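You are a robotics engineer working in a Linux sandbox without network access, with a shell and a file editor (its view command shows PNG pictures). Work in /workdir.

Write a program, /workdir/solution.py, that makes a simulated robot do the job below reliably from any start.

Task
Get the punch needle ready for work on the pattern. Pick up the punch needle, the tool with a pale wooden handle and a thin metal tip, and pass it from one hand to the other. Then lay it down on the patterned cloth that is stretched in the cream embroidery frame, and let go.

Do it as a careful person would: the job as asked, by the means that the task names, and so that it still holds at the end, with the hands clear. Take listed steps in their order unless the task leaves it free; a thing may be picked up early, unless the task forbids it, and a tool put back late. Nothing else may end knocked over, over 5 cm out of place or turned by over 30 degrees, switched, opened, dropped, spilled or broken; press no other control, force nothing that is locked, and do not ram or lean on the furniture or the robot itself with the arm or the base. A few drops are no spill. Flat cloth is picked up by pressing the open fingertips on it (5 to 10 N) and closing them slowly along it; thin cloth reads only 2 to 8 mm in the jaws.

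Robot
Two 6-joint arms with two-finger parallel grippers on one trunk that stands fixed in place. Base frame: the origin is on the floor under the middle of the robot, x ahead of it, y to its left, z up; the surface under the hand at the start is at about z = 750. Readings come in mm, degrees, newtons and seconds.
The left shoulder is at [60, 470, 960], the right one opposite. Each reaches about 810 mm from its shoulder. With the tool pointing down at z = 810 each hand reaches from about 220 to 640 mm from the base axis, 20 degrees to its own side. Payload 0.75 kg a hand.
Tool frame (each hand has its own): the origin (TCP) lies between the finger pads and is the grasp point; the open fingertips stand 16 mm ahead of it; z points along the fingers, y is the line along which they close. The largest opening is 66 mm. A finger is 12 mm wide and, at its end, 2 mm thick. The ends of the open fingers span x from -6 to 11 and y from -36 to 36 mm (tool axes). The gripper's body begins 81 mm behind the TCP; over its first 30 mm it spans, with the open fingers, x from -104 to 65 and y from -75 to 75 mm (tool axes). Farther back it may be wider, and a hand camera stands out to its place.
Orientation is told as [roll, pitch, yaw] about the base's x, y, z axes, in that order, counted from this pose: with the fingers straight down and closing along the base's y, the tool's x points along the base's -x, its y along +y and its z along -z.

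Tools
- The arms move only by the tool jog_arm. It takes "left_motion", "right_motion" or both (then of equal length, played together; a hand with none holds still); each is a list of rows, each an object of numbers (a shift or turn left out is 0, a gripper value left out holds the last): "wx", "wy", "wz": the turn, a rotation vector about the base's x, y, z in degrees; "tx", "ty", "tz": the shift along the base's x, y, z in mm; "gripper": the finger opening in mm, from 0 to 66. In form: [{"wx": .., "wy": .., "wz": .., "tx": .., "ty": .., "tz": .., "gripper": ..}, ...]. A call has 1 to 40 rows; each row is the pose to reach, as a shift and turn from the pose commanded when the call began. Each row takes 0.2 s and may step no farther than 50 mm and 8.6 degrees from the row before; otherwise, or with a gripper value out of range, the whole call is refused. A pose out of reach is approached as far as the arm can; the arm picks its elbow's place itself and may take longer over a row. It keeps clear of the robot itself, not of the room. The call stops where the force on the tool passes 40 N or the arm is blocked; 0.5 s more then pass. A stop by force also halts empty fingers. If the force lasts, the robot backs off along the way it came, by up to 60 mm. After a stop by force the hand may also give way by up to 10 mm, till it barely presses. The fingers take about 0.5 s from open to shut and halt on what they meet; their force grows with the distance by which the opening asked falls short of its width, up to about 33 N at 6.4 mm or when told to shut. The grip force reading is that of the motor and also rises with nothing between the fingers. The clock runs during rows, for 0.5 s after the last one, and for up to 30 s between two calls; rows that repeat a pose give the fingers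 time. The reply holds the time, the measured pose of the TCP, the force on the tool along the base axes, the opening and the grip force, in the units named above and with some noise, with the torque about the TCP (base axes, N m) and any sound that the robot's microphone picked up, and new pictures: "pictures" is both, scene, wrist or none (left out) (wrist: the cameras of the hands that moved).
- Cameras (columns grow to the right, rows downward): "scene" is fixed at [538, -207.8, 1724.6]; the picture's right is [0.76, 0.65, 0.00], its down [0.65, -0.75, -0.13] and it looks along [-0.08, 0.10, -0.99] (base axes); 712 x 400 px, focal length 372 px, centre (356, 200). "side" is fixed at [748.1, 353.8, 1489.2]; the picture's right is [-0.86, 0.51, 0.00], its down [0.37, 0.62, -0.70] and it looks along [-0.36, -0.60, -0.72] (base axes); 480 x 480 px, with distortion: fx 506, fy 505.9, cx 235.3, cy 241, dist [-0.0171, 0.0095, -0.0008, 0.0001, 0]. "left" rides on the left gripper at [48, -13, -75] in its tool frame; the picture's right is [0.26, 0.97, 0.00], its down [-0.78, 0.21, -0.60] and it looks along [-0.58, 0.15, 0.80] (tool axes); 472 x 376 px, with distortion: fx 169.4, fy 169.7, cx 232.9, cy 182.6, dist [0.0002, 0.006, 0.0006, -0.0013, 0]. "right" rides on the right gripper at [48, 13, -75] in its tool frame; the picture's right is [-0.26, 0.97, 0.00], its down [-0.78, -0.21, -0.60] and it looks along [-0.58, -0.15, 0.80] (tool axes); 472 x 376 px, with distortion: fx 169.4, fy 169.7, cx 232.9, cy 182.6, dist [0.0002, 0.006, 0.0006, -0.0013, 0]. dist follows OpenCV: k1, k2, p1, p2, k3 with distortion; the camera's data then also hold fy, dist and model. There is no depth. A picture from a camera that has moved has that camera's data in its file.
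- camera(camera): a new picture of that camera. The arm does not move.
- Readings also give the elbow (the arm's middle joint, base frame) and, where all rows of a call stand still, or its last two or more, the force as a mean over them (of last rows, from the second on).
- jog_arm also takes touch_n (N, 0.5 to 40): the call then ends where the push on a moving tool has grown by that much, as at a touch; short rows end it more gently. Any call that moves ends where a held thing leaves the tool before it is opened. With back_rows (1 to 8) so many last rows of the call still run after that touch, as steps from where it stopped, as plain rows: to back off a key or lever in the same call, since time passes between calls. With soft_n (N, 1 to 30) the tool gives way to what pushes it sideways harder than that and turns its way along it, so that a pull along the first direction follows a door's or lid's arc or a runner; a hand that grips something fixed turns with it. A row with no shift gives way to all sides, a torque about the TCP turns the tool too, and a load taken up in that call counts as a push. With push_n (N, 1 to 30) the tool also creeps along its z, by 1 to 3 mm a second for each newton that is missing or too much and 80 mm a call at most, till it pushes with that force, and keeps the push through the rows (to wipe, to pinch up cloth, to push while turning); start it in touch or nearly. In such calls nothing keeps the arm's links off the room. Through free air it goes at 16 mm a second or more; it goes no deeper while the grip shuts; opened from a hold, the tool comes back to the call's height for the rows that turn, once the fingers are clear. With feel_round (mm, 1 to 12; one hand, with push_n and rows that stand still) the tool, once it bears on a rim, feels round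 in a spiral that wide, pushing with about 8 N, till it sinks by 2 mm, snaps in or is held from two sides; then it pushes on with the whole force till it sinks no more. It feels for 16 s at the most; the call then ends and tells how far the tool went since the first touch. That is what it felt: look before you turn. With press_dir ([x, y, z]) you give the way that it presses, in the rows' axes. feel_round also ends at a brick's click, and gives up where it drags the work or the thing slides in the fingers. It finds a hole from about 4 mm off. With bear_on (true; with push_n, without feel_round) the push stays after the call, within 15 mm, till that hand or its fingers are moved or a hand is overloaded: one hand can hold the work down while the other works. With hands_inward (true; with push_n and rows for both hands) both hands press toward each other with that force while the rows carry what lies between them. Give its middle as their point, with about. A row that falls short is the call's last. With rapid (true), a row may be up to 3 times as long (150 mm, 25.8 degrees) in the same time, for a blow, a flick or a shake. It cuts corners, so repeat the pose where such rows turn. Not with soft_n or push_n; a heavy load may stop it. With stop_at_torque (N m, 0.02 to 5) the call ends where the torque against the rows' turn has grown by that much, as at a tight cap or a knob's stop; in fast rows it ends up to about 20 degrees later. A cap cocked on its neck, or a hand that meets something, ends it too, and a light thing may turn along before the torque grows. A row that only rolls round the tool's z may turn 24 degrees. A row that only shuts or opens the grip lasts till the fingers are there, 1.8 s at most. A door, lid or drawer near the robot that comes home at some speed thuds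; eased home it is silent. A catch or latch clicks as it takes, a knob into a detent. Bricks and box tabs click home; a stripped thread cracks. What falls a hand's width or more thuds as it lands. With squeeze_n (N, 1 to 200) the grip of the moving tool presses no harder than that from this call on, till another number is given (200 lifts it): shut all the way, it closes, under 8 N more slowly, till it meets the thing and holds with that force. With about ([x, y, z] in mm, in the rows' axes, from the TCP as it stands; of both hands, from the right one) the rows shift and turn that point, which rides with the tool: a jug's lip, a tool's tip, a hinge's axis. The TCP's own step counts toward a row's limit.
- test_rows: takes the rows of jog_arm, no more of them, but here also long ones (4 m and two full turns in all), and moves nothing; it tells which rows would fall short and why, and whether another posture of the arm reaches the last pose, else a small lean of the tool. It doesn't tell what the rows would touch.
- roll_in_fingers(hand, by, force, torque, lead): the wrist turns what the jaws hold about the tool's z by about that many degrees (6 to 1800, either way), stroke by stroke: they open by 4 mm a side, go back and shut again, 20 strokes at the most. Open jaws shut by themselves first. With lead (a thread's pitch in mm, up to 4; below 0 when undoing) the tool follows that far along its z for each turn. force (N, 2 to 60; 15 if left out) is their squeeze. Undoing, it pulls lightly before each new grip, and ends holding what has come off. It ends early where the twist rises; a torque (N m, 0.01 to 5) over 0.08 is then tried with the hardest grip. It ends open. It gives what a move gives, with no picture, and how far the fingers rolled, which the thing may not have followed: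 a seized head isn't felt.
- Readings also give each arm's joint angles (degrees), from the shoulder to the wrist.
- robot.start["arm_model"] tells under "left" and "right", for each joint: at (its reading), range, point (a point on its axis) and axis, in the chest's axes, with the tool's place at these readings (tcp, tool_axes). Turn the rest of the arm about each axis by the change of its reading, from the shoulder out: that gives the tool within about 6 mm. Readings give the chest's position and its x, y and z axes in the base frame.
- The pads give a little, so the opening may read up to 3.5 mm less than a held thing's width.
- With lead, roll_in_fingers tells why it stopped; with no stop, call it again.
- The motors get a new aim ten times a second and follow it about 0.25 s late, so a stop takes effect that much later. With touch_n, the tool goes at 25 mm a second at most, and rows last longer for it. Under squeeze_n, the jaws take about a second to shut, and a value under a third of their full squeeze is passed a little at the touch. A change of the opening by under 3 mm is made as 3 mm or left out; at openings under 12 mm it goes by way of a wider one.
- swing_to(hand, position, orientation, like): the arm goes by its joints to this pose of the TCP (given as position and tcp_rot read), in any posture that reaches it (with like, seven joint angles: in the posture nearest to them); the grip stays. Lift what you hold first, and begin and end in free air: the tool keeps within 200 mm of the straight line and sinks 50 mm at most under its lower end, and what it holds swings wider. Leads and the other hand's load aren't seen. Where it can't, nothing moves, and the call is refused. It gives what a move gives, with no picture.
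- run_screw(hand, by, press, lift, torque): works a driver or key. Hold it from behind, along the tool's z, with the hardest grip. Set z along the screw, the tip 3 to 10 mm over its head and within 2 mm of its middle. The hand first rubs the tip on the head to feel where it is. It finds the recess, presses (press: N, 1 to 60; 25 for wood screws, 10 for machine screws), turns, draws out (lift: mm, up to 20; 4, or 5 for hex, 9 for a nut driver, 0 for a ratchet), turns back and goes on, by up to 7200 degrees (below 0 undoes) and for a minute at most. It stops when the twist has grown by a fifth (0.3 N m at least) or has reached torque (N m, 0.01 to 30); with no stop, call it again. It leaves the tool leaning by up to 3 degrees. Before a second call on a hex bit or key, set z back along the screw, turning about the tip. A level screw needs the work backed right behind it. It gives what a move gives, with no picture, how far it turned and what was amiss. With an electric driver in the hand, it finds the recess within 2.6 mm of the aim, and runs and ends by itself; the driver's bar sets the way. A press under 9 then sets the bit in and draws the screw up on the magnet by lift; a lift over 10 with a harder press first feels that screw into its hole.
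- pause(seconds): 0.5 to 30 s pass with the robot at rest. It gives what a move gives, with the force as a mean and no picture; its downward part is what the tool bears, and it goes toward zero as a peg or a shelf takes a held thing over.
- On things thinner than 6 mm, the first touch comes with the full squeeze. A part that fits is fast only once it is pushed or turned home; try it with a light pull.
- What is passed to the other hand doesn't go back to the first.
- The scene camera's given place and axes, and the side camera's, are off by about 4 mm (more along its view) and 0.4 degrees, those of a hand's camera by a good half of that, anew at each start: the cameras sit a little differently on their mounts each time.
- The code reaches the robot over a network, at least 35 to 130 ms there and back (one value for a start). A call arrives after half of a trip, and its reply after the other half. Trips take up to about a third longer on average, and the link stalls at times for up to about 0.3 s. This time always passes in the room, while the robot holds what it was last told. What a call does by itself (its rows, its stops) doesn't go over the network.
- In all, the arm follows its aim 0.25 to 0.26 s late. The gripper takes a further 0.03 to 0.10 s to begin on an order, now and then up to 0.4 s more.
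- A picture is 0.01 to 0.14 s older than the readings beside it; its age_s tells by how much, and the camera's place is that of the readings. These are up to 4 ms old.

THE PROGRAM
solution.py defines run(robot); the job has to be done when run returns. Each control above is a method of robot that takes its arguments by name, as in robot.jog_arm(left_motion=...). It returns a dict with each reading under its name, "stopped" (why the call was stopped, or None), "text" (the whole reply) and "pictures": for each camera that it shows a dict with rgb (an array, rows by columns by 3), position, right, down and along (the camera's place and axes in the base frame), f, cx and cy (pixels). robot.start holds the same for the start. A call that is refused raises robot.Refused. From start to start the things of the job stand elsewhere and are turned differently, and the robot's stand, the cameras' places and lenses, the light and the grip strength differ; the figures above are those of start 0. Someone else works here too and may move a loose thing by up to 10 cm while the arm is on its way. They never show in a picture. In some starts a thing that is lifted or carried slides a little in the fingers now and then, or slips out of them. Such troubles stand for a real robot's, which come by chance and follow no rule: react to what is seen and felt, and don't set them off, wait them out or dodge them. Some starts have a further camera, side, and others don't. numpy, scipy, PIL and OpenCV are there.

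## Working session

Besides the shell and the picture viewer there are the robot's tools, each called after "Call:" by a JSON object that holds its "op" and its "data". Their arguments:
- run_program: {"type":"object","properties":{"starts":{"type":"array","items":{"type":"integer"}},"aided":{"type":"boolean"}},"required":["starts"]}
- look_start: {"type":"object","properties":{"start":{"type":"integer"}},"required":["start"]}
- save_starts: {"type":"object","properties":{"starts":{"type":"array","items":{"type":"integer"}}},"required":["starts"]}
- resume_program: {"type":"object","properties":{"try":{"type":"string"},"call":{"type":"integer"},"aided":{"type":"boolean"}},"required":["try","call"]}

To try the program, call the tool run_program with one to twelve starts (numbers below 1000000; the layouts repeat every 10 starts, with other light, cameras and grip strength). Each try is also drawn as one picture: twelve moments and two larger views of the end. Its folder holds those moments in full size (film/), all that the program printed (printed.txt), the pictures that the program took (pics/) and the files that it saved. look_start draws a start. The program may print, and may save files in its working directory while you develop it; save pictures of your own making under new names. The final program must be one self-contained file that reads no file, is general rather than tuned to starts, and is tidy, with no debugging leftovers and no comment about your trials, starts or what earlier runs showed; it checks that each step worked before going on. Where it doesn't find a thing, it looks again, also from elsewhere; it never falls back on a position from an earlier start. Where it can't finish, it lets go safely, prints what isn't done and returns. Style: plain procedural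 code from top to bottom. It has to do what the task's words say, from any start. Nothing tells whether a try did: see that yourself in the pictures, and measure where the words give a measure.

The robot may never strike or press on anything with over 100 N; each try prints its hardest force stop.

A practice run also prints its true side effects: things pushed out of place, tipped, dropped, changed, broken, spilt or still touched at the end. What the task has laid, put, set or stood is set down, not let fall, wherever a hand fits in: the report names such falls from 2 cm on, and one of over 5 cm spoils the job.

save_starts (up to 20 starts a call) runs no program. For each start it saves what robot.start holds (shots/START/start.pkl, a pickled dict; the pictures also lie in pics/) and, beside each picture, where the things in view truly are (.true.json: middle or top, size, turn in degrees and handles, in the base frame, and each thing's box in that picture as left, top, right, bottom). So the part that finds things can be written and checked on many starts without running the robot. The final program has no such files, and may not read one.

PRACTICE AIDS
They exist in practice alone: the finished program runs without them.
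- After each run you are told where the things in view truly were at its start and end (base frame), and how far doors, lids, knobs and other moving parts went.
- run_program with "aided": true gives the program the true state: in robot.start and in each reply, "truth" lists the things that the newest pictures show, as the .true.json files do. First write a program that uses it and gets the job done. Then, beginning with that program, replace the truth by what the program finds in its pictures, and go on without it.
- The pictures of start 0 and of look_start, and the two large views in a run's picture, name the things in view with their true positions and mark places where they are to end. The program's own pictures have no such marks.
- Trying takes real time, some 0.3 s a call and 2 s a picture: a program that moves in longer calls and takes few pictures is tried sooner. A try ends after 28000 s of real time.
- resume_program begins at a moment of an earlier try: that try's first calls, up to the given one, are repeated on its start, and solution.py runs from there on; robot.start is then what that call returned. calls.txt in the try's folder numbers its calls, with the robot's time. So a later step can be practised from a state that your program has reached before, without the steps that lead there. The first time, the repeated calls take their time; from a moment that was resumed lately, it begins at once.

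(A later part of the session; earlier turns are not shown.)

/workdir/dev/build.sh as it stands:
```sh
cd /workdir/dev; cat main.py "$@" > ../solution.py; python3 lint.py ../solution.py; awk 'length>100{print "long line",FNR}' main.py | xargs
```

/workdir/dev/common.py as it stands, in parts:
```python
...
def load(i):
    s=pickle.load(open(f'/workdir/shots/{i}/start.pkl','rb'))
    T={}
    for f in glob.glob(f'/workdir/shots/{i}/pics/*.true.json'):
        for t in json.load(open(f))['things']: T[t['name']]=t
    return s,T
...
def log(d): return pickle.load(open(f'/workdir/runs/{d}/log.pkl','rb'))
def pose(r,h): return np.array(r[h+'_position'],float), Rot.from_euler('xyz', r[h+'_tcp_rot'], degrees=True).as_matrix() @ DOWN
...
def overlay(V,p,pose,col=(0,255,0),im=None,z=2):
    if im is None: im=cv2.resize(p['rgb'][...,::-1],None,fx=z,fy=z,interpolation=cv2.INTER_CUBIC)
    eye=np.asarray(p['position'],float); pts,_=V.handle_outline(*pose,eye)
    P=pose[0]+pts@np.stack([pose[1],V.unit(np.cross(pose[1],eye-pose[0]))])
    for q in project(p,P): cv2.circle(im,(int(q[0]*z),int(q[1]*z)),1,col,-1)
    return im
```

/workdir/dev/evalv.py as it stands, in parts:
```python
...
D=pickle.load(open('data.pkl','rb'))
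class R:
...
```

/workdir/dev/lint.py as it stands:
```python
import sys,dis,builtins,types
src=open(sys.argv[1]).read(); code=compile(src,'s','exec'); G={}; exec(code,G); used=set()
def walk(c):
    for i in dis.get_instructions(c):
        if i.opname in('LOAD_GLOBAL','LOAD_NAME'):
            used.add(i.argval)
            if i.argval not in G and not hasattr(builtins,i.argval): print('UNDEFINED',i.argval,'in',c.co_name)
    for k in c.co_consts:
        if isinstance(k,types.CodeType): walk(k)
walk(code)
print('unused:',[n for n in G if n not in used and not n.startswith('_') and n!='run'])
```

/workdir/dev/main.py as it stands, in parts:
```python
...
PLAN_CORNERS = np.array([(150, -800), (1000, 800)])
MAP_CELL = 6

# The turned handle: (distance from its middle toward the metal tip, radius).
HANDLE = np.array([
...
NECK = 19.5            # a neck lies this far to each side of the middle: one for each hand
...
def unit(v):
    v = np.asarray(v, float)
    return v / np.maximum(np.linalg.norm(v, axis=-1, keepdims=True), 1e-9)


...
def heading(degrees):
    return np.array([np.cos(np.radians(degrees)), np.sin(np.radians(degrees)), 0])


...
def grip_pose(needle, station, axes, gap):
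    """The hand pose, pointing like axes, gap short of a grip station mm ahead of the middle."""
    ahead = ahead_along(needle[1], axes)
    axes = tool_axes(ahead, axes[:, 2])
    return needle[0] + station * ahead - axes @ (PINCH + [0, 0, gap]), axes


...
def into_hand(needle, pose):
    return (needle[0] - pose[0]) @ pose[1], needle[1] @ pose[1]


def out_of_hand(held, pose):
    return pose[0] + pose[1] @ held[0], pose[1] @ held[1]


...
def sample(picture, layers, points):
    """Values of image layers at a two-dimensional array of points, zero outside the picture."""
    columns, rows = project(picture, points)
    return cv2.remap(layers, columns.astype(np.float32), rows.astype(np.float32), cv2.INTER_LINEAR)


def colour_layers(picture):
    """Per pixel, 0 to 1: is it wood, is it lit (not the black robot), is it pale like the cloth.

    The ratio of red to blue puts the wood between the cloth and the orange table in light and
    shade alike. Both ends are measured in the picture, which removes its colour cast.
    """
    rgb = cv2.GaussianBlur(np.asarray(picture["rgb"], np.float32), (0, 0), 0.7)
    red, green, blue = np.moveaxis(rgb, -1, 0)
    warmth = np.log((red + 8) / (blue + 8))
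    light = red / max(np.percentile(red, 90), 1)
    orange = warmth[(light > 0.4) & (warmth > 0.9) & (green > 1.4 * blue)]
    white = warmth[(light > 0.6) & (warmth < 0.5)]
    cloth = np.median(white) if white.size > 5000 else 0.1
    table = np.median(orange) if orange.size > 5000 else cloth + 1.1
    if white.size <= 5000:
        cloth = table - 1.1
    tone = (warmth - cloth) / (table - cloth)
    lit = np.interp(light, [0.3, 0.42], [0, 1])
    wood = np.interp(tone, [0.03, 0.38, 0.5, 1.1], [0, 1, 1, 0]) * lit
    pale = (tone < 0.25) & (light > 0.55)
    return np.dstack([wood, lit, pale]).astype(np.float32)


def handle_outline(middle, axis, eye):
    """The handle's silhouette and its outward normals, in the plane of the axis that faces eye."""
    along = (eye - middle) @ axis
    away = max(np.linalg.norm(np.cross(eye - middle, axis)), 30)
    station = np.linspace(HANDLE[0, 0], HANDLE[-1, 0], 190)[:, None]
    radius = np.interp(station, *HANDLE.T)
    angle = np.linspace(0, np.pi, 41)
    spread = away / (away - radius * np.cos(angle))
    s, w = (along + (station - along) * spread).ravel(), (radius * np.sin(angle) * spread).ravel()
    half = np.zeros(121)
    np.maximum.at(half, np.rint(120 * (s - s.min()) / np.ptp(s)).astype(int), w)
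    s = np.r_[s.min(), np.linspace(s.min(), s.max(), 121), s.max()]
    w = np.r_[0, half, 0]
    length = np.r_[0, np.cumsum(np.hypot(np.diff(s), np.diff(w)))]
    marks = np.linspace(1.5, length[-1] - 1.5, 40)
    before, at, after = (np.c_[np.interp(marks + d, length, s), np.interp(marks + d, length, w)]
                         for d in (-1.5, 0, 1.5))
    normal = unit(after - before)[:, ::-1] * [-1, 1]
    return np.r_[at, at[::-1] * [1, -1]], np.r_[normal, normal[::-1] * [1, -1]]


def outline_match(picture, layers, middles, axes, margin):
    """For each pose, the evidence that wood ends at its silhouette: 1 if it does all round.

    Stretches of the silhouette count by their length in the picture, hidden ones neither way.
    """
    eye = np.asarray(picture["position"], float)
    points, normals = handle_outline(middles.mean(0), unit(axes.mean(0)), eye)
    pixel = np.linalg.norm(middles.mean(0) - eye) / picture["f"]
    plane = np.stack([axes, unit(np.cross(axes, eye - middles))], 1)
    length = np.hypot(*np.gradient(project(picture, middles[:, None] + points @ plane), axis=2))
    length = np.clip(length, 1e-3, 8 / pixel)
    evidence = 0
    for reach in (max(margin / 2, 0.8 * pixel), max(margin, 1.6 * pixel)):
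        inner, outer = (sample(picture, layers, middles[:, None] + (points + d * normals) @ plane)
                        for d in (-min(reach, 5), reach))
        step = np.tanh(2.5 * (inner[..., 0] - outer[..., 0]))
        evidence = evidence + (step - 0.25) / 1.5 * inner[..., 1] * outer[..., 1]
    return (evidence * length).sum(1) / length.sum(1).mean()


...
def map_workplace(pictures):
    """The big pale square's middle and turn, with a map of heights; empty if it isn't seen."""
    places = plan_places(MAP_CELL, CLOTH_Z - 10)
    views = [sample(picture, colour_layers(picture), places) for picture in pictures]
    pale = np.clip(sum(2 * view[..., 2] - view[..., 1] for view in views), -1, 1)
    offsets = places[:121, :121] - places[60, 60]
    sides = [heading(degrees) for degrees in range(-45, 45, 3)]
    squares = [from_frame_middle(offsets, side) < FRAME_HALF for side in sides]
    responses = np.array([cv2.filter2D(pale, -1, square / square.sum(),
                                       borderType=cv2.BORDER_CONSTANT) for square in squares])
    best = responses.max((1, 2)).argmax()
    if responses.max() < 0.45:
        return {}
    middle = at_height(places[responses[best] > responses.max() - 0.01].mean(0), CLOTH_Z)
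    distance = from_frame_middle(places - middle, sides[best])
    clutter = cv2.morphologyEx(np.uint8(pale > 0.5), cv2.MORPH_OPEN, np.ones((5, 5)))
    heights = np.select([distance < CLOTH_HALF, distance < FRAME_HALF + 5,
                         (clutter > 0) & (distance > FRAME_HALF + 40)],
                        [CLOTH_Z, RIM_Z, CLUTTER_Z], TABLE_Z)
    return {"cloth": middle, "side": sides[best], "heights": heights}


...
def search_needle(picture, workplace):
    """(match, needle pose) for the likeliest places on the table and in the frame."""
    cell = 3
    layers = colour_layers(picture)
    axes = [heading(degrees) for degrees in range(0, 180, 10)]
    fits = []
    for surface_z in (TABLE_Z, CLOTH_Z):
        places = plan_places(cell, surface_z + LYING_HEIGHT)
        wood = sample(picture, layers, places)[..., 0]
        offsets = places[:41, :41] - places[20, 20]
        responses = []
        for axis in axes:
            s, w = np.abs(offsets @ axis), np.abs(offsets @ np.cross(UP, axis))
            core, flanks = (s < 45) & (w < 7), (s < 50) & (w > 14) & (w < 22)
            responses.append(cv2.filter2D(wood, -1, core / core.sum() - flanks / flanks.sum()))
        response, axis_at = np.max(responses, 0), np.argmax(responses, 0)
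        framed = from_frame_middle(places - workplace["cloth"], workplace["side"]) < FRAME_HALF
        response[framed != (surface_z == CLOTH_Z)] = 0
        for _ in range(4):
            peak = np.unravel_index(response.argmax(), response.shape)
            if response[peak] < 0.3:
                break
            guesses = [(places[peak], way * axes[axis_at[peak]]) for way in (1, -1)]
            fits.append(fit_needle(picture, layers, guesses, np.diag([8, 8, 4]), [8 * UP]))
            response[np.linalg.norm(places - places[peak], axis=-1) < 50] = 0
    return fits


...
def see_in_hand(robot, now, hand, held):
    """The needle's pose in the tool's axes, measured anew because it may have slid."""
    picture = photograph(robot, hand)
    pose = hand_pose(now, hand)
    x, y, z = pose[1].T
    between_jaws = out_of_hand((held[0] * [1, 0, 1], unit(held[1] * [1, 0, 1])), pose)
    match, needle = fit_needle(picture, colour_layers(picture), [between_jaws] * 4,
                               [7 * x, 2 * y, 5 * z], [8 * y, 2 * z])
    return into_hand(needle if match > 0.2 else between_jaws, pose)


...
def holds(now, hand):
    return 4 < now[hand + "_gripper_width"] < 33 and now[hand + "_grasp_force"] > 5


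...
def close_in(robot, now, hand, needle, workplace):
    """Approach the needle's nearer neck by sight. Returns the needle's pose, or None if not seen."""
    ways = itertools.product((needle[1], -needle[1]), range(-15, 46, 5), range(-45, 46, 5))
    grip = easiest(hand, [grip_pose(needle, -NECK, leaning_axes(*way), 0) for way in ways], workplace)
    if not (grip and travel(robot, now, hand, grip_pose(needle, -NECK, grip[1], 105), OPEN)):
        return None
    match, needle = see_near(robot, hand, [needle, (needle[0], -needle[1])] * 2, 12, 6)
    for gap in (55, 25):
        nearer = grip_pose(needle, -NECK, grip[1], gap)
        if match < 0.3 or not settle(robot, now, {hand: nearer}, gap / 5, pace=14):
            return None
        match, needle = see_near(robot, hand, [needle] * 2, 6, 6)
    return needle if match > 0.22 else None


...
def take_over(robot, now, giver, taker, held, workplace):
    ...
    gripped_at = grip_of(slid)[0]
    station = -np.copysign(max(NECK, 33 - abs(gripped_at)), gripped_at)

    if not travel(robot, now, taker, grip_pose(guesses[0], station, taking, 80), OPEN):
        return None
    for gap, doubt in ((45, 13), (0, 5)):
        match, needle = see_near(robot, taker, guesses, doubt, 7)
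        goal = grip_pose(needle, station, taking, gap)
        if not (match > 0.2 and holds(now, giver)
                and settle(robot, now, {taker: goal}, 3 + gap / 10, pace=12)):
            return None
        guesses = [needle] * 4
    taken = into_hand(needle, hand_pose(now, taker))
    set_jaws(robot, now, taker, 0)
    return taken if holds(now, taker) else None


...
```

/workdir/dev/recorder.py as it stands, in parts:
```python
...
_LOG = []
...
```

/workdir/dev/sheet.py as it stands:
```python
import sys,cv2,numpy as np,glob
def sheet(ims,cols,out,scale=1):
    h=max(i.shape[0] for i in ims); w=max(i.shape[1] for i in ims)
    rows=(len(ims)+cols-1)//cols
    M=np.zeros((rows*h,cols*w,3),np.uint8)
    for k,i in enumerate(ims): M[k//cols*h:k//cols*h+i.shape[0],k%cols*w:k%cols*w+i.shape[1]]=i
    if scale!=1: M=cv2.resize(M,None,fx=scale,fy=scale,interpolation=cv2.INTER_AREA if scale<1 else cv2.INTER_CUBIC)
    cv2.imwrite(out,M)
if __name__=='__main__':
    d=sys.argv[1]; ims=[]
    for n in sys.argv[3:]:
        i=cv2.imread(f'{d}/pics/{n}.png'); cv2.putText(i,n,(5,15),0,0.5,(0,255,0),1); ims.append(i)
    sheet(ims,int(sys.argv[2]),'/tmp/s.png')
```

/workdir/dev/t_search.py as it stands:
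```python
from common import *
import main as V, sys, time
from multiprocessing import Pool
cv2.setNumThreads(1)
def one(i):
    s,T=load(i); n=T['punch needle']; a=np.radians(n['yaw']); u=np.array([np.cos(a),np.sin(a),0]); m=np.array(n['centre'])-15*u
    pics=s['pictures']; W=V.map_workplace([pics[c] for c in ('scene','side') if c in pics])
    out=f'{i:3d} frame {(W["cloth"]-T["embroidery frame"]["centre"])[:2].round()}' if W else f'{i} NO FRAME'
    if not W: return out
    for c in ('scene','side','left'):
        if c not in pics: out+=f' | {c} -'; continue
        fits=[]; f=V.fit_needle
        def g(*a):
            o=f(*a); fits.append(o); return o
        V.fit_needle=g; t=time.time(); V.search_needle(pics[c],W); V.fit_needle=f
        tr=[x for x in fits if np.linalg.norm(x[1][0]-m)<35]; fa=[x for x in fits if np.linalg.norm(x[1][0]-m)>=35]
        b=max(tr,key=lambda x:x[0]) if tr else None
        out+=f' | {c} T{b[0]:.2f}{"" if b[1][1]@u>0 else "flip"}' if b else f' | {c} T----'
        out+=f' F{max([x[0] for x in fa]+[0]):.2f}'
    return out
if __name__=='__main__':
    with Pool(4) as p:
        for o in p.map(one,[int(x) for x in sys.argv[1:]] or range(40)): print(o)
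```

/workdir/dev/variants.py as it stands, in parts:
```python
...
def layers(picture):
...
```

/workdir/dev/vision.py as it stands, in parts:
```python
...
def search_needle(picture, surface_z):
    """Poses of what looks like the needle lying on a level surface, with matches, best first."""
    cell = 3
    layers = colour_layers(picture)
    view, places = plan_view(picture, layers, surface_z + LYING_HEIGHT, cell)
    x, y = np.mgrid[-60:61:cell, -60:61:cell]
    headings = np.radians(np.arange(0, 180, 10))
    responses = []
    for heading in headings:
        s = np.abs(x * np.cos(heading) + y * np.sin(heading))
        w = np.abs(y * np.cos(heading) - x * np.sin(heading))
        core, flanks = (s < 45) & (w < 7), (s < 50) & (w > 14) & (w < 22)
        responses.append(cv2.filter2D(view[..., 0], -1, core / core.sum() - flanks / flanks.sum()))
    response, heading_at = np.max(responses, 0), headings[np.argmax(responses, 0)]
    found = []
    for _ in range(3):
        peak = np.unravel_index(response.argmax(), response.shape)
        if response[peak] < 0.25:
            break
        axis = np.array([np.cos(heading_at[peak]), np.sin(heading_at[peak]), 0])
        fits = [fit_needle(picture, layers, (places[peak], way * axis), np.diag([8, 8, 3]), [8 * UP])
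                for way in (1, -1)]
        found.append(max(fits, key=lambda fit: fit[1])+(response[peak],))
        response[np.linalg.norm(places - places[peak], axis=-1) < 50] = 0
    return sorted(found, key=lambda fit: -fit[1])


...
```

```bash
cd /workdir/dev; cp main.py main_v2.py; python3 - <<'E'
s=open('main.py').read()
def rep(a,b):
    global s
    assert s.count(a)==1,(s.count(a),a)
    s=s.replace(a,b)
a=s.index('def colour_layers'); b=s.index('def handle_outline')
s=s[:a]+'''def shades(picture):
    """Per pixel: its tone from cloth (0) to table (1), how much yellower than either it is, and
    its brightness. The two colours are measured in the picture, which removes its colour cast.
    """
    rgb = cv2.GaussianBlur(np.asarray(picture["rgb"], np.float32), (0, 0), 0.7) + 8
    red, green, blue = np.moveaxis(rgb, -1, 0)
    warmth, light = np.log(red / blue), red / np.percentile(red, 90)
    orange = rgb[(light > 0.42) & (warmth > 0.9) & (green > 1.35 * blue)]
    white = rgb[(light > 0.6) & (warmth < 0.5)]
    cloth = np.median(white, 0) if len(white) > 2000 else CREAM
    table = np.median(orange, 0) if len(orange) > 2000 else cloth * TABLE_TINT
    cloth_warmth, table_warmth = (np.log(colour[0] / colour[2]) for colour in (cloth, table))
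    tone = (warmth - cloth_warmth) / (table_warmth - cloth_warmth)
    return tone, rgb @ unit(np.cross(cloth, table)) / (red + 12), light


def colour_layers(picture):
    """Per pixel: is it wood, its yellowness, its log brightness, is it lit (not the black robot)."""
    tone, yellow, light = shades(picture)
    lit = np.interp(light, [0.32, 0.44], [0, 1])
    wood = np.interp(tone, [0.03, 0.38, 0.5, 1.1], [0, 1, 1, 0]) * lit
    return np.dstack([wood, yellow, np.log(light) - 0.45 * tone, lit]).astype(np.float32)


def paleness(picture):
    """Per pixel: 1 if it is pale like the cloth, 0 if it is too dark to tell, else -1."""
    tone, _, light = shades(picture)
    return np.select([(tone < 0.25) & (light > 0.56), light > 0.38], [1, -1], 0).astype(np.float32)


'''+s[b:]
rep('''            step = np.tanh(2.5 * (inner[..., 0] - outer[..., 0]))
            evidence = evidence + (step - 0.25) / 1.5 * inner[..., 1] * outer[..., 1]
'''.replace('            ','        '),'''        wood, yellow, bright, _ = np.moveaxis(inner - outer, -1, 0)
        edge = (0.3 * np.tanh(2.5 * wood) + 0.22 * np.tanh(80 * yellow)
                + 0.18 * np.tanh(7 * np.abs(bright)) - 0.2)
        evidence = evidence + edge * inner[..., 3] * outer[..., 3]
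''')
rep('''    views = [sample(picture, colour_layers(picture), places) for picture in pictures]
    pale = np.clip(sum(2 * view[..., 2] - view[..., 1] for view in views), -1, 1)
''','''    pale = np.clip(sum(sample(picture, paleness(picture), places) for picture in pictures), -1, 1)
''')
rep('''        wood = sample(picture, layers, places)[..., 0]
''','''        wood = sample(picture, woodiness, places)
''')
rep('''    axes = [heading(degrees) for degrees in range(0, 180, 10)]
''','''    woodiness = 0.7 * layers[..., 0] + 0.5 * np.tanh(25 * layers[..., 1]) * layers[..., 3]
    axes = [heading(degrees) for degrees in range(0, 180, 10)]
''')
rep('if response[peak] < 0.3:','if response[peak] < 0.25:')
rep('''MAP_CELL = 6
''','''MAP_CELL = 6
CREAM, TABLE_TINT = np.array([208.0, 203.0, 193.0]), np.array([1.0, 0.62, 0.33])
''')
rep('''    for gap in (55, 25):
        nearer = grip_pose(needle, -NECK, grip[1], gap)
        if match < 0.3 or not''','''    for gap, enough in ((55, 0.25), (25, 0.15)):
        nearer = grip_pose(needle, -NECK, grip[1], gap)
        if match < enough or not''')
rep('return needle if match > 0.22 else None','return needle if match > 0.1 else None')
rep('if not (match > 0.2 and holds(now, giver)','if not (match > 0.15 and holds(now, giver)')
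rep('needle if match > 0.2 else between_jaws','needle if match > 0.12 else between_jaws')
open('main.py','w').write(s)
s=open('t_search.py').read()
s=s.replace("""        for o in p.map(one,[int(x) for x in sys.argv[1:]] or range(40)): print(o)""","""        O=p.map(one,[int(x) for x in sys.argv[1:]] or range(40))
    import re
    for c in ('scene','side','left'):
        T=[re.search(c+r' T(\\S+) F(\\S+)',o).groups() for o in O]
        print(c,'T',*[f'{t}({i})' for t,i in sorted((t[0],i) for i,t in enumerate(T))[:8]],'flips',sum('flip' in t[0] for t in T),'F',*[f'{t}({i})' for t,i in sorted((t[1],i) for i,t in enumerate(T))[::-1][:6]])
    print([o.split('|')[0] for o in O if 'NO' in o or max(abs(float(x)) for x in re.findall(r'-?\\d+\\.',o.split('|')[0]))>10])""")
open('t_search.py','w').write(s)
E
export OMP_NUM_THREADS=1 OPENBLAS_NUM_THREADS=1; python3 lint.py main.py; python3 t_search.py; python3 evalv.py main
```

```text
unused: []
scene T 0.52(14) 0.78(34) 0.79(2) 0.81(22) 0.82(6) 0.82(19) 0.82(32) 0.83(8) flips 0 F 0.61(35) 0.45(36) 0.39(16) 0.37(28) 0.34(24) 0.24(39)
side T 0.38(12) 0.50(2) 0.55(33) 0.57(22) 0.61(31) 0.65(28) 0.69(14) 0.70(1) flips 0 F 0.58(4) 0.57(14) 0.38(34) 0.38(28) 0.35(15) 0.34(36)
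left T ----(8) ----(18) 0.68(11) 0.69(1) 0.71(0) 0.71(39) 0.72(7) 0.72(32) flips 0 F 0.64(2) 0.52(39) 0.31(31) 0.31(18) 0.29(28) 0.29(11)
[]
== main
pick first [41.7, 60.5, 77.5] last [20.5, 46.0, 67.4] wrong [3.4, 38.8] step [2.6, 5.2, 6.3]
   pred-H1 [[1.1, 3.8, 10.6], [1.7, 3.6, 7.9], [1.6, 3.7, 11.4]] H1-H2 [[1.0, 3.3, 6.1], [3.8, 6.1, 9.0], [2.5, 8.4, 12.4]]
pass first [25.6, 38.3, 45.7] last [33.6, 39.5, 46.4] wrong [6.0, 11.3] step [2.1, 4.2, 4.9]
   pred-H1 [[1.4, 3.0, 4.4], [1.1, 2.1, 3.1], [3.0, 5.4, 10.3]]
```

```bash
cd /workdir/dev; cat > t3.py <<'E'
from common import *
import main as V
from sheet import sheet
ims=[];b=[]
for i,c in ((8,'left'),(2,'left'),(35,'scene')):
    s,T=load(i); n=T['punch needle']; pics=s['pictures']; W=V.map_workplace([pics[c] for c in ('scene','side') if c in pics])
    fits=V.search_needle(pics[c],W); im=pics[c]['rgb'][...,::-1].copy()
    print(i,n['centre'],[(round(float(a),2),b[0].round()) for a,b in fits])
    for a,f in fits:
        if a>0.45: im=overlay(V,pics[c],f,im=im,z=1)
    L=V.colour_layers(pics[c]); w=0.7 * L[..., 0] + 0.5 * np.tanh(25 * L[..., 1]) * L[..., 3]
    w=np.dstack([((w+0.4)/1.6*255).clip(0,255).astype(np.uint8)]*3); x=0 if c=='left' else 120
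    ims.append(im[:376,x:x+472]); b.append(w[:376,x:x+472])
sheet(ims+b,3,'/tmp/a.png',1)
E
python3 t3.py
```

```text
8 [544.0, 135.0, 764.0] [(0.07, array([616., 424., 764.])), (0.09, array([654., 468., 768.])), (0.13, array([ 873., -372.,  760.])), (0.26, array([745., 565., 766.])), (0.12, array([ 798., -301.,  833.])), (0.04, array([ 836., -126.,  826.])), (0.18, array([790., -77., 826.])), (0.12, array([377., -46., 824.]))]
2 [552.0, 162.0, 764.0] [(0.75, array([570., 164., 770.])), (0.64, array([577., 167., 763.])), (0.26, array([901., 511., 769.])), (0.23, array([938., 520., 762.])), (-0.03, array([ 758., -101.,  824.])), (0.02, array([ 790., -261.,  825.])), (0.04, array([ 753., -238.,  828.]))]
35 [475.0, 116.0, 764.0] [(0.9, array([496., 119., 766.])), (0.61, array([449., 106., 766.])), (0.75, array([497., 119., 766.])), (0.13, array([580., 276., 763.])), (0.07, array([ 570., -537.,  825.]))]
```

View /tmp/a.png

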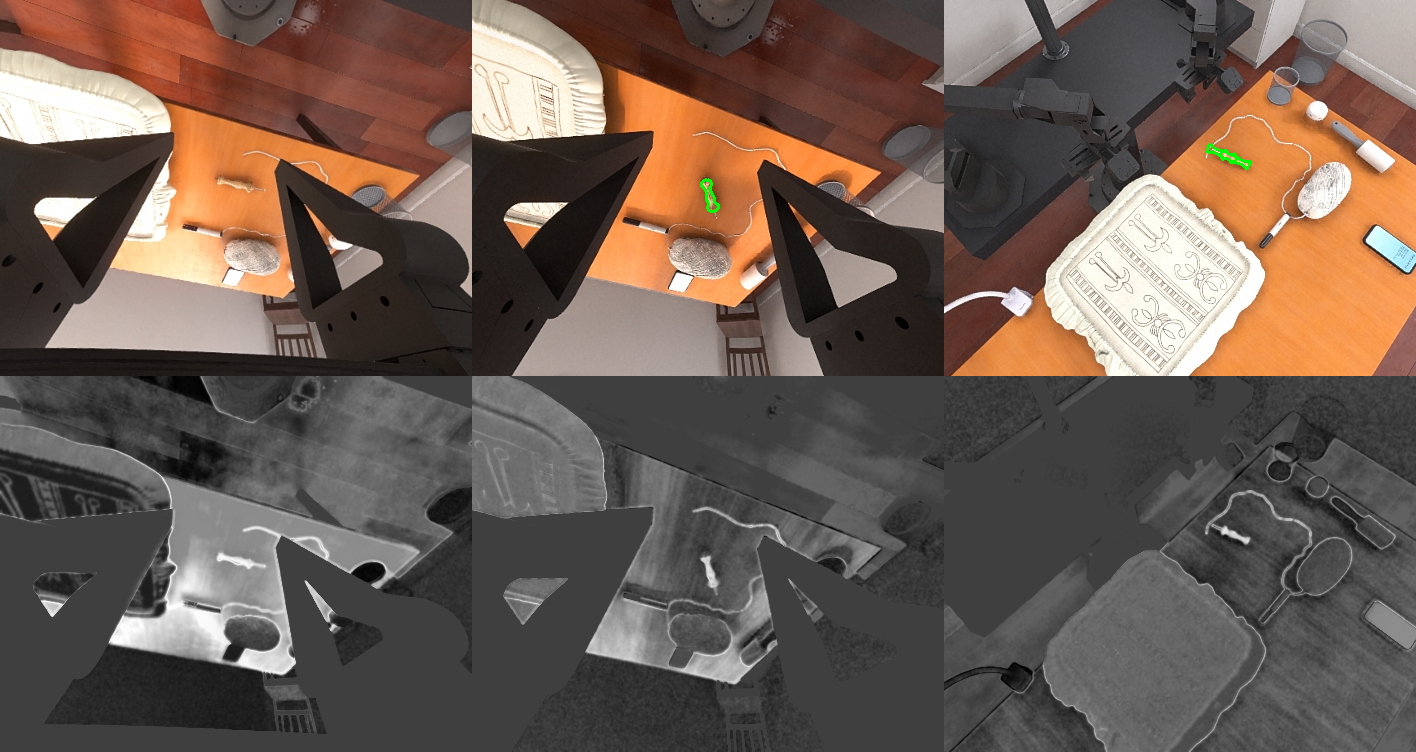

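```bash
cd /workdir/dev; cat > t7.py <<'E'
from common import *
import main as V
A=[];B=[]
for i in range(40):
    s,T=load(i); cx,cy=T['embroidery frame']['centre'][:2]
    for c in ('scene','side','left'):
        p=s['pictures'][c]; rgb=cv2.GaussianBlur(np.asarray(p["rgb"], np.float32), (0, 0), 0.7) + 8
        red, green, blue = np.moveaxis(rgb, -1, 0); warmth, light = np.log(red / blue), red / np.percentile(red, 90)
        w=np.median(rgb[(light > 0.6) & (warmth < 0.5)],0); n=rgb/w
        F=np.dstack([np.log(n[...,1]/n[...,2])/np.maximum(np.log(n[...,0]/n[...,2]),.1),light,warmth,green/blue]).astype(np.float32)
        x,y=np.mgrid[cx-190:cx+100:5,cy+280:cy+650:5]; t=V.sample(p,F,np.dstack([x,y,0*x+750])).reshape(-1,4); t=t[(t[:,1]>.42)&(t[:,2]>.9)]
        x,y=np.mgrid[cx-420:cx-240:5,cy+280:cy+650:5]; f=V.sample(p,F,np.dstack([x,y,0*x+750])).reshape(-1,4); f=f[(f[:,1]>.42)&(f[:,2]>.9)]
        if len(t)>50: A.append(np.r_[np.median(t,0),len(t)/1000])
        else: print('few',i,c)
        if len(f)>300: B.append(np.median(f,0))
np.set_printoptions(precision=2)
print(len(A),np.percentile(A,[0,5,50,100],axis=0)); print(len(B),np.percentile(B,[0,50,95,100],axis=0))
E
python3 t7.py
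```

```text
120 [[0.52 0.68 0.95 1.66 1.27]
 [0.54 0.77 1.01 1.74 2.26]
 [0.56 0.91 1.13 1.89 3.56]
 [0.73 1.01 1.44 2.2  4.1 ]]
9 [[0.24 0.48 0.98 1.33]
 [0.28 0.64 1.04 1.4 ]
 [0.34 0.7  1.17 1.47]
 [0.36 0.71 1.2  1.49]]
```

```bash
cd /workdir/dev; python3 - <<'E'
s=open('main.py').read()
a=s.index('def shades'); b=s.index('def handle_outline')
s=s[:a]+'''def shades(picture):
    """Per pixel: tone from cloth (0) to table (1), yellowness beyond both, exposure, log green.

    The colours of the cloth and the table are measured in the picture, which removes its cast.
    """
    rgb = cv2.GaussianBlur(np.asarray(picture["rgb"], np.float32), (0, 0), 0.7) + 8
    light = rgb[..., 0] / np.percentile(rgb[..., 0], 90)
    white = rgb[(light > 0.6) & (rgb[..., 0] < 1.65 * rgb[..., 2])]
    rgb /= np.median(white, 0) if len(white) > 2000 else CREAM
    red, green, blue = np.moveaxis(rgb, -1, 0)
    warmth = np.log(red / blue)
    orange = rgb[(light > 0.42) & (warmth > 0.75) & (np.log(green / blue) > 0.44 * warmth)]
    table = np.median(orange, 0) if len(orange) > 2000 else TABLE_TINT
    yellow = rgb @ unit(np.cross(np.ones(3), table)) / (red + 0.06)
    return warmth / np.log(table[0] / table[2]), yellow, light, np.log(green + 0.035)


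def colour_layers(picture):
    """Per pixel: has it the wood's tone, yellowness, brightness, is it lit (the robot is black)."""
    tone, yellow, light, brightness = shades(picture)
    lit = np.interp(light, [0.32, 0.44], [0, 1])
    wood = np.interp(tone, [0.03, 0.38, 0.5, 1.1], [0, 1, 1, 0]) * lit
    return np.dstack([wood, yellow, brightness, lit]).astype(np.float32)


def paleness(picture):
    """Per pixel: 1 if it is pale like the cloth, 0 if it is too dark to tell, else -1."""
    tone, _, light, _ = shades(picture)
    return np.select([(tone < 0.25) & (light > 0.56), light > 0.38], [1, -1], 0).astype(np.float32)


'''+s[b:]
open('main.py','w').write(s)
E
export OMP_NUM_THREADS=1 OPENBLAS_NUM_THREADS=1; python3 lint.py main.py; python3 t_search.py; python3 evalv.py main
cat > t8.py <<'E'
from evalv import *
from sheet import sheet
O=pickle.load(open('/tmp/O.pkl','rb'))
c=[(np.abs((x[2][k+1]-x[2][k])/[1,1,1.5]).max(),i,k) for i,x in enumerate(O) for k in range(len(x[2])-1)]
c.sort(reverse=True); ims=[]
for e,i,k in c[:6]:
    s=D[i]; print(s['run'],s['kind'],k,*O[i][2]); held=V.into_hand(O[i][4][-1],s['grip'])
    for p,now,_ in (s['inhand']*2)[:2]:
        held=V.see_in_hand(R(p),now,s['hand'],held); ims.append(overlay(V,p,V.out_of_hand(held,pose(now,s['hand'])))[120:560,340:620])
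sheet(ims[::2]+ims[1::2],6,'/tmp/a.png',0.9)
E
python3 t8.py
```

```text
unused: []
scene T 0.52(14) 0.78(34) 0.81(2) 0.81(22) 0.82(32) 0.83(6) 0.83(19) 0.84(8) flips 0 F 0.60(35) 0.45(36) 0.40(16) 0.24(39) 0.22(20) 0.21(0)
side T 0.40(12) 0.51(2) 0.55(22) 0.57(33) 0.62(31) 0.66(28) 0.70(14) 0.71(1) flips 0 F 0.59(4) 0.58(14) 0.39(28) 0.38(34) 0.34(36) 0.34(15)
left T 0.61(18) 0.70(11) 0.71(1) 0.71(39) 0.72(0) 0.72(7) 0.73(32) 0.74(37) flips 0 F 0.65(2) 0.52(39) 0.34(8) 0.33(31) 0.31(18) 0.30(28)
[]
== main
pick first [41.6, 61.2, 77.8] last [22.6, 46.0, 67.4] wrong [2.3, 39.8] step [2.8, 4.8, 6.1]
   pred-H1 [[1.1, 3.6, 9.9], [1.7, 3.6, 8.2], [1.6, 3.8, 10.8]] H1-H2 [[0.7, 3.4, 6.0], [3.8, 6.6, 9.1], [2.7, 8.2, 13.1]]
pass first [24.4, 38.6, 47.0] last [33.2, 40.9, 47.2] wrong [7.0, 24.3] step [2.1, 4.3, 4.7]
   pred-H1 [[1.3, 3.0, 4.0], [1.0, 2.2, 2.8], [2.4, 5.7, 6.6]]
006_start102 pick 0 [-24.7   4.9  -1.6] [-14.8   5.3  -2.3] [-13.4  10.1  -9.9]
005_start34 pick 1 [-23.1   0.2   0.6] [-22.9   2.1  -0.6] [-23.5  11.2  -6.6]
006_start104 pick 1 [-22.4   3.   -0.1] [-20.9   2.3   1. ] [-21.7  11.3  -7.4]
007_start102 pick 0 [-23.6   4.7  -1.2] [-14.8   1.7  -4. ] [-13.8   5.7  -9.9]
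007_start1200 pick 1 [-22.1   2.   27.1] [-23.3   0.3  25.4] [-23.1   7.1  12.3]
006_start101 pick 0 [-23.1   2.1  11.6] [-25.2  10.3  22.3] [-24.7  11.5  13.6]
```

View /tmp/a.png

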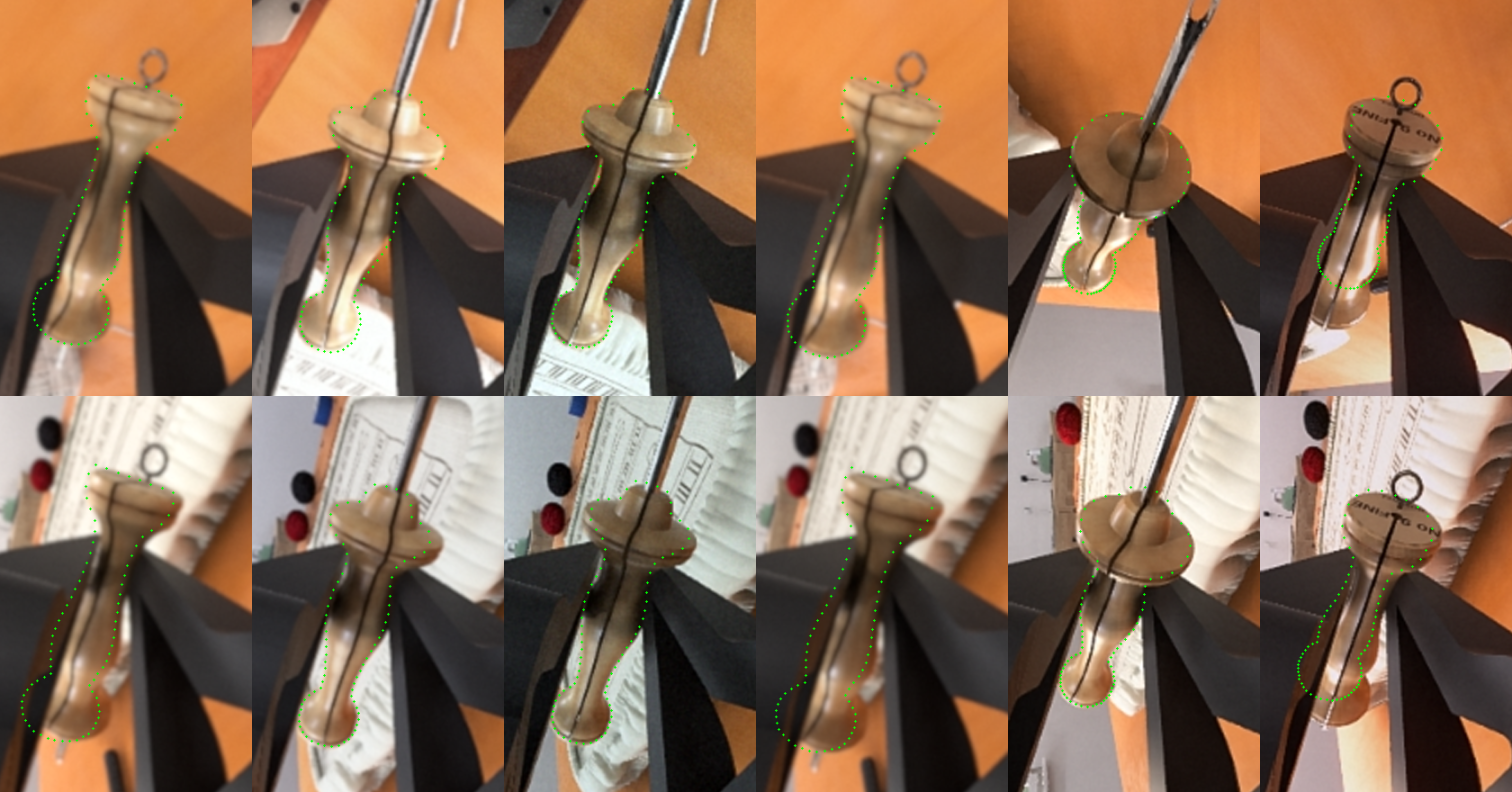

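```bash
cd /workdir/dev; cat > inj_slip.py <<'E'

# ---- development: the needle is lost once ----
_LAY = [(496,45),(530,60),(552,162),(431,109),(395,64),(475,116),(431,126),(444,141),(544,135),(557,114)]
_CASES = [('left','pick_up/settle/move',0.7),('left','take_over/travel/settle/move',0.6),('left','take_over/settle/move',0),
          ('right','pass_over/withdraw',0),('right','lay_on_pattern/travel',0.35),('right','pass_over/withdraw',0),
          ('right','lay_on_pattern/travel',0.7),('left','take_over/set_jaws',0),('left','take_over/settle/move',0),('right','set_down/lower',0)]
def _prepare(r):
    t = [t for t in r.start['truth'] if t['name'] == 'punch needle'][0]['centre']
    i = int(np.argmin(np.linalg.norm(np.array(_LAY) - t[:2], axis=1)))
    hand, where, frac = _CASES[(i + _SHIFT) % 10]
    print(hand[0], where[:8], where[-6:], frac)
    def hook(s, n, k, tag):
        if n != 'jog_arm' or where not in tag: return
        s.hook = None; _LOG.append(('note', 'mark', {'out': 'DROP'}))
        key = hand + '_motion'
        if key in k:
            rows = k[key]; j = int(frac * (len(rows) - 2)); rows = rows[:j + 1] + [dict(x, gripper=34) for x in rows[j + 1:j + 2]]
            return {key: rows + [dict(rows[-1], gripper=34)] * 3 + [dict(rows[-1], gripper=0)] * 3}
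        s.jog_arm(**{key: [{'gripper': 45}] * 3})
        if hand == 'left':
            s.jog_arm(**{key: [{'wx': 8 * j} for j in (1, 2, 3, 4, 4, 4, 3, 2, 1, 0)]})
        s.jog_arm(**{key: [{'gripper': 0}] * 3})
    r.hook = hook
_SHIFT = 0
E
sh build.sh recorder.py inj_slip.py
```

```text
unused: []
long line 511 long line 513 long line 606 long line 622 long line 669 long line 680
```

Call:
{"op": "run_program", "data": {"starts": [210,211,212,213,214,215,216,217,218,219], "aided": true}}

```text
start 210: the program ran to its end; ended at 131 s after 75 calls; force stops 0; side effects: none; picture: runs/011_start210/film.png
truly, at the start (base frame, mm): punch needle middle [496.0, 45.0, 764.0], turned 151.0 degrees; stretched cloth top [553.0, -264.0, 810.0], turned -90.0 degrees; embroidery frame middle [555.0, -270.0, 787.0], turned -90.0 degrees; white yarn middle [556.0, 263.0, 753.0]
truly, at the end (base frame, mm): punch needle middle [555.0, -265.0, 824.0], turned 149.0 degrees; stretched cloth top [552.0, -265.0, 810.0], turned -90.0 degrees; embroidery frame middle [555.0, -271.0, 787.0], turned -90.0 degrees; pen pot middle [440.0, 475.0, 799.0], turned -90.0 degrees; white yarn middle [556.0, 263.0, 753.0]; yarn skein middle [755.0, 255.0, 798.0], turned -90.0 degrees
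truly, parts that move: dial turns from 0 (shut) to 355 (open) degrees: 0 at the start, 0 to 0 on the way, 0 at the end
l pick_up/ e/move 0.7
The left hand did not get the needle; looking again.
Done: the needle was passed from hand to hand and lies on the pattern.

start 211: the program ran to its end; ended at 299 s after 125 calls; force stops 2, the hardest at 40 N; side effects: none; picture: runs/011_start211/film.png
truly, at the start (base frame, mm): punch needle middle [530.0, 60.0, 764.0], turned -46.0 degrees; stretched cloth top [553.0, -314.0, 810.0], turned -90.0 degrees; embroidery frame middle [555.0, -320.0, 787.0], turned -90.0 degrees; pen pot middle [440.0, 425.0, 799.0], turned -90.0 degrees; dial middle [580.0, 425.0, 798.0], turned to 0.0 degrees (shut 0.0, open 355.0); kitchen timer middle [580.0, 425.0, 767.0], turned -70.0 degrees
truly, at the end (base frame, mm): punch needle middle [474.0, -75.0, 764.0], turned 16.0 degrees; stretched cloth top [565.0, -332.0, 810.0], turned -90.0 degrees; pen pot middle [440.0, 425.0, 799.0], turned -90.0 degrees; embroidery frame middle [568.0, -338.0, 787.0], turned -90.0 degrees; dial middle [580.0, 425.0, 798.0], turned to 0.0 degrees (shut 0.0, open 355.0); white yarn middle [556.0, 213.0, 753.0]; kitchen timer middle [580.0, 425.0, 767.0], turned -70.0 degrees; yarn skein middle [755.0, 205.0, 798.0], turned -90.0 degrees
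truly, parts that move: dial turns from 0 (shut) to 355 (open) degrees: 0 at the start, 0 to 0 on the way, 0 at the end
l take_ove e/move 0.6
The needle did not get to the other hand; starting over.
The left hand did not get the needle; looking again.
The left hand did not get the needle; looking again.
A move was stopped in row 5 (left hand): the force on the tool passed its limit at 40 N (the readings are from after the stop); the commanded pose is now the measured one
The left hand did not get the needle; looking again.
A move was stopped in row 5 (left hand): the force on the tool passed its limit at 40 N (the readings are from after the stop); the commanded pose is now the measured one
The left hand did not get the needle; looking again.
The left hand did not get the needle; looking again.
Not done: the needle was not picked up and passed over and is not on the pattern.

start 212: the program ran to its end; ended at 257 s after 153 calls; force stops 1, the hardest at 40 N; side effects: none; picture: runs/011_start212/film.png
truly, at the start (base frame, mm): punch needle middle [552.0, 162.0, 764.0], turned 34.0 degrees; stretched cloth top [553.0, -314.0, 810.0], turned -90.0 degrees; embroidery frame middle [555.0, -320.0, 787.0], turned -90.0 degrees; white yarn middle [556.0, 213.0, 753.0]; pen pot middle [440.0, 425.0, 799.0], turned -90.0 degrees
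truly, at the end (base frame, mm): punch needle middle [567.0, -346.0, 824.0], turned 12.0 degrees; stretched cloth top [563.0, -339.0, 810.0], turned -89.0 degrees; pen pot middle [440.0, 425.0, 799.0], turned -90.0 degrees; embroidery frame middle [566.0, -345.0, 787.0], turned -89.0 degrees; dial middle [580.0, 425.0, 798.0], turned to 0.0 degrees (shut 0.0, open 355.0); white yarn middle [556.0, 213.0, 753.0]; kitchen timer middle [580.0, 425.0, 767.0], turned -70.0 degrees; yarn skein middle [755.0, 205.0, 798.0], turned -90.0 degrees
truly, parts that move: dial turns from 0 (shut) to 355 (open) degrees: 0 at the start, 0 to 0 on the way, 0 at the end
l take_ove e/move 0
The needle did not get to the other hand; starting over.
The left hand did not get the needle; looking again.
A move was stopped in row 1 (left hand): the force on the tool passed its limit at 40 N (the readings are from after the stop); the commanded pose is now the measured one
Done: the needle was passed from hand to hand and lies on the pattern.

start 213: the program ran to its end; ended at 205 s after 109 calls; force stops 0; side effects: none; picture: runs/011_start213/film.png
truly, at the start (base frame, mm): punch needle middle [431.0, 109.0, 764.0], turned -82.0 degrees; stretched cloth top [503.0, -264.0, 810.0], turned -90.0 degrees; embroidery frame middle [505.0, -271.0, 787.0], turned -90.0 degrees; white yarn middle [506.0, 263.0, 753.0]; pen pot middle [390.0, 475.0, 799.0], turned -90.0 degrees; marker pen middle [670.0, 69.0, 759.0], turned -90.0 degrees
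truly, at the end (base frame, mm): punch needle middle [502.0, -280.0, 824.0], turned 31.0 degrees; stretched cloth top [503.0, -264.0, 810.0], turned -90.0 degrees; embroidery frame middle [505.0, -271.0, 787.0], turned -90.0 degrees; pen pot middle [390.0, 475.0, 799.0], turned -90.0 degrees; white yarn middle [506.0, 263.0, 753.0]; dial middle [530.0, 475.0, 798.0], turned to 0.0 degrees (shut 0.0, open 355.0); kitchen timer middle [530.0, 475.0, 767.0], turned -70.0 degrees; yarn skein middle [705.0, 255.0, 798.0], turned -90.0 degrees
truly, parts that move: dial turns from 0 (shut) to 355 (open) degrees: 0 at the start, 0 to 0 on the way, 0 at the end
r pass_ove thdraw 0
The right hand did not get the needle; looking again.
Done: the needle was passed from hand to hand and lies on the pattern.

start 214: the program ran to its end; ended at 111 s after 59 calls; force stops 0; side effects: none; picture: runs/011_start214/film.png
truly, at the start (base frame, mm): punch needle middle [395.0, 64.0, 764.0], turned 114.0 degrees; stretched cloth top [553.0, -264.0, 810.0], turned -90.0 degrees; embroidery frame middle [555.0, -271.0, 787.0], turned -90.0 degrees; white yarn middle [556.0, 263.0, 753.0]; marker pen middle [720.0, 69.0, 759.0], turned -90.0 degrees
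truly, at the end (base frame, mm): punch needle middle [690.0, 422.0, 764.0], turned 136.0 degrees; stretched cloth top [553.0, -264.0, 810.0], turned -90.0 degrees; embroidery frame middle [555.0, -271.0, 787.0], turned -90.0 degrees; pen pot middle [440.0, 475.0, 799.0], turned -90.0 degrees; white yarn middle [556.0, 263.0, 753.0]; kitchen timer middle [580.0, 475.0, 767.0], turned -70.0 degrees; yarn skein middle [755.0, 255.0, 798.0], turned -90.0 degrees
truly, parts that move: dial turns from 0 (shut) to 355 (open) degrees: 0 at the start, 0 to 0 on the way, 0 at the end
r lay_on_p travel 0.35
Not done: the needle was passed over, but could not be laid on the pattern.

start 215: the program ran to its end; ended at 133 s after 82 calls; force stops 0; side effects: none; picture: runs/011_start215/film.png
truly, at the start (base frame, mm): punch needle middle [475.0, 116.0, 764.0], turned -165.0 degrees; stretched cloth top [553.0, -314.0, 810.0], turned -90.0 degrees; embroidery frame middle [555.0, -321.0, 787.0], turned -90.0 degrees; white yarn middle [556.0, 213.0, 753.0]; pen pot middle [440.0, 425.0, 799.0], turned -90.0 degrees; marker pen middle [720.0, 19.0, 759.0], turned -90.0 degrees
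truly, at the end (base frame, mm): punch needle middle [556.0, -307.0, 824.0], turned 179.0 degrees; stretched cloth top [553.0, -314.0, 810.0], turned -90.0 degrees; pen pot middle [440.0, 425.0, 799.0], turned -90.0 degrees; embroidery frame middle [555.0, -320.0, 787.0], turned -90.0 degrees; dial middle [580.0, 425.0, 798.0], turned to 0.0 degrees (shut 0.0, open 355.0); white yarn middle [556.0, 213.0, 753.0]; kitchen timer middle [580.0, 425.0, 767.0], turned -70.0 degrees; yarn skein middle [755.0, 205.0, 798.0], turned -90.0 degrees
truly, parts that move: dial turns from 0 (shut) to 355 (open) degrees: 0 at the start, 0 to 0 on the way, 0 at the end
r pass_ove thdraw 0
Done: the needle was passed from hand to hand and lies on the pattern.

start 216: the program ran to its end; ended at 136 s after 83 calls; force stops 0; side effects: none; picture: runs/011_start216/film.png
truly, at the start (base frame, mm): punch needle middle [431.0, 126.0, 764.0], turned 160.0 degrees; stretched cloth top [503.0, -314.0, 810.0], turned -90.0 degrees; embroidery frame middle [505.0, -321.0, 787.0], turned -90.0 degrees; white yarn middle [506.0, 213.0, 753.0]; pen pot middle [390.0, 425.0, 799.0], turned -90.0 degrees; dial middle [530.0, 425.0, 798.0], turned to 0.0 degrees (shut 0.0, open 355.0); marker pen middle [670.0, 19.0, 759.0], turned -90.0 degrees
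truly, at the end (base frame, mm): punch needle middle [507.0, -310.0, 824.0], turned -164.0 degrees; stretched cloth top [503.0, -315.0, 810.0], turned -90.0 degrees; pen pot middle [390.0, 425.0, 799.0], turned -90.0 degrees; embroidery frame middle [505.0, -321.0, 787.0], turned -90.0 degrees; dial middle [530.0, 425.0, 798.0], turned to 0.0 degrees (shut 0.0, open 355.0); white yarn middle [506.0, 213.0, 753.0]; kitchen timer middle [530.0, 425.0, 767.0], turned -70.0 degrees; yarn skein middle [705.0, 205.0, 798.0], turned -90.0 degrees; lint roller middle [700.0, 425.0, 776.0], turned -6.0 degrees
truly, parts that move: dial turns from 0 (shut) to 355 (open) degrees: 0 at the start, 0 to 0 on the way, 0 at the end
r lay_on_p travel 0.7
Done: the needle was passed from hand to hand and lies on the pattern.

start 217: the program ran to its end; ended at 112 s after 53 calls; force stops 0; side effects: needle was dropped, not set down; picture: runs/011_start217/film.png
truly, at the start (base frame, mm): punch needle middle [444.0, 141.0, 764.0], turned 165.0 degrees; stretched cloth top [503.0, -264.0, 810.0], turned -90.0 degrees; embroidery frame middle [505.0, -271.0, 787.0], turned -90.0 degrees; white yarn middle [506.0, 263.0, 753.0]; pen pot middle [390.0, 475.0, 799.0], turned -90.0 degrees
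truly, at the end (base frame, mm): punch needle middle [180.0, -117.0, 60.0], turned 57.0 degrees; stretched cloth top [503.0, -264.0, 810.0], turned -90.0 degrees; embroidery frame middle [505.0, -271.0, 787.0], turned -90.0 degrees; pen pot middle [390.0, 475.0, 799.0], turned -90.0 degrees; white yarn middle [506.0, 263.0, 753.0]; dial middle [530.0, 475.0, 798.0], turned to 0.0 degrees (shut 0.0, open 355.0); kitchen timer middle [530.0, 475.0, 767.0], turned -70.0 degrees; yarn skein middle [705.0, 255.0, 798.0], turned -90.0 degrees
truly, parts that move: dial turns from 0 (shut) to 355 (open) degrees: 0 at the start, 0 to 0 on the way, 0 at the end
l take_ove t_jaws 0
The needle did not get to the other hand; starting over.
Not done: the needle was not picked up and passed over and is not on the pattern.

start 218: the program ran to its end; ended at 251 s after 128 calls; force stops 0; side effects: none; picture: runs/011_start218/film.png
truly, at the start (base frame, mm): punch needle middle [544.0, 135.0, 764.0], turned 92.0 degrees; stretched cloth top [603.0, -264.0, 810.0], turned -90.0 degrees; embroidery frame middle [605.0, -270.0, 787.0], turned -90.0 degrees; white yarn middle [606.0, 263.0, 753.0]; pen pot middle [490.0, 475.0, 799.0], turned -90.0 degrees
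truly, at the end (base frame, mm): punch needle middle [615.0, -277.0, 824.0], turned -71.0 degrees; stretched cloth top [610.0, -274.0, 810.0], turned -90.0 degrees; pen pot middle [490.0, 475.0, 799.0], turned -90.0 degrees; embroidery frame middle [612.0, -280.0, 787.0], turned -90.0 degrees; white yarn middle [606.0, 263.0, 753.0]; dial middle [630.0, 475.0, 798.0], turned to 0.0 degrees (shut 0.0, open 355.0); kitchen timer middle [630.0, 475.0, 767.0], turned -70.0 degrees
truly, parts that move: dial turns from 0 (shut) to 355 (open) degrees: 0 at the start, 0 to 0 on the way, 0 at the end
l take_ove e/move 0
The needle did not get to the other hand; starting over.
The left hand did not get the needle; looking again.
Done: the needle was passed from hand to hand and lies on the pattern.

start 219: the program ran to its end; ended at 151 s after 94 calls; force stops 0; side effects: none; picture: runs/011_start219/film.png
truly, at the start (base frame, mm): punch needle middle [557.0, 114.0, 764.0], turned 118.0 degrees; stretched cloth top [553.0, -264.0, 810.0], turned -90.0 degrees; embroidery frame middle [555.0, -270.0, 787.0], turned -90.0 degrees; white yarn middle [556.0, 263.0, 753.0]; marker pen middle [720.0, 69.0, 759.0], turned -90.0 degrees; pen pot middle [440.0, 475.0, 799.0], turned -90.0 degrees; yarn skein middle [755.0, 255.0, 798.0], turned -90.0 degrees; dial middle [580.0, 475.0, 798.0], turned to 0.0 degrees (shut 0.0, open 355.0)
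truly, at the end (base frame, mm): punch needle middle [560.0, -275.0, 824.0], turned 13.0 degrees; stretched cloth top [553.0, -264.0, 810.0], turned -90.0 degrees; pen pot middle [440.0, 475.0, 799.0], turned -90.0 degrees; embroidery frame middle [555.0, -270.0, 787.0], turned -90.0 degrees; white yarn middle [556.0, 263.0, 753.0]; dial middle [580.0, 475.0, 798.0], turned to 0.0 degrees (shut 0.0, open 355.0); kitchen timer middle [580.0, 475.0, 767.0], turned -70.0 degrees; yarn skein middle [755.0, 255.0, 798.0], turned -90.0 degrees
truly, parts that move: dial turns from 0 (shut) to 355 (open) degrees: 0 at the start, 0 to 0 on the way, 0 at the end
r set_down /lower 0
Done: the needle was passed from hand to hand and lies on the pattern.
```

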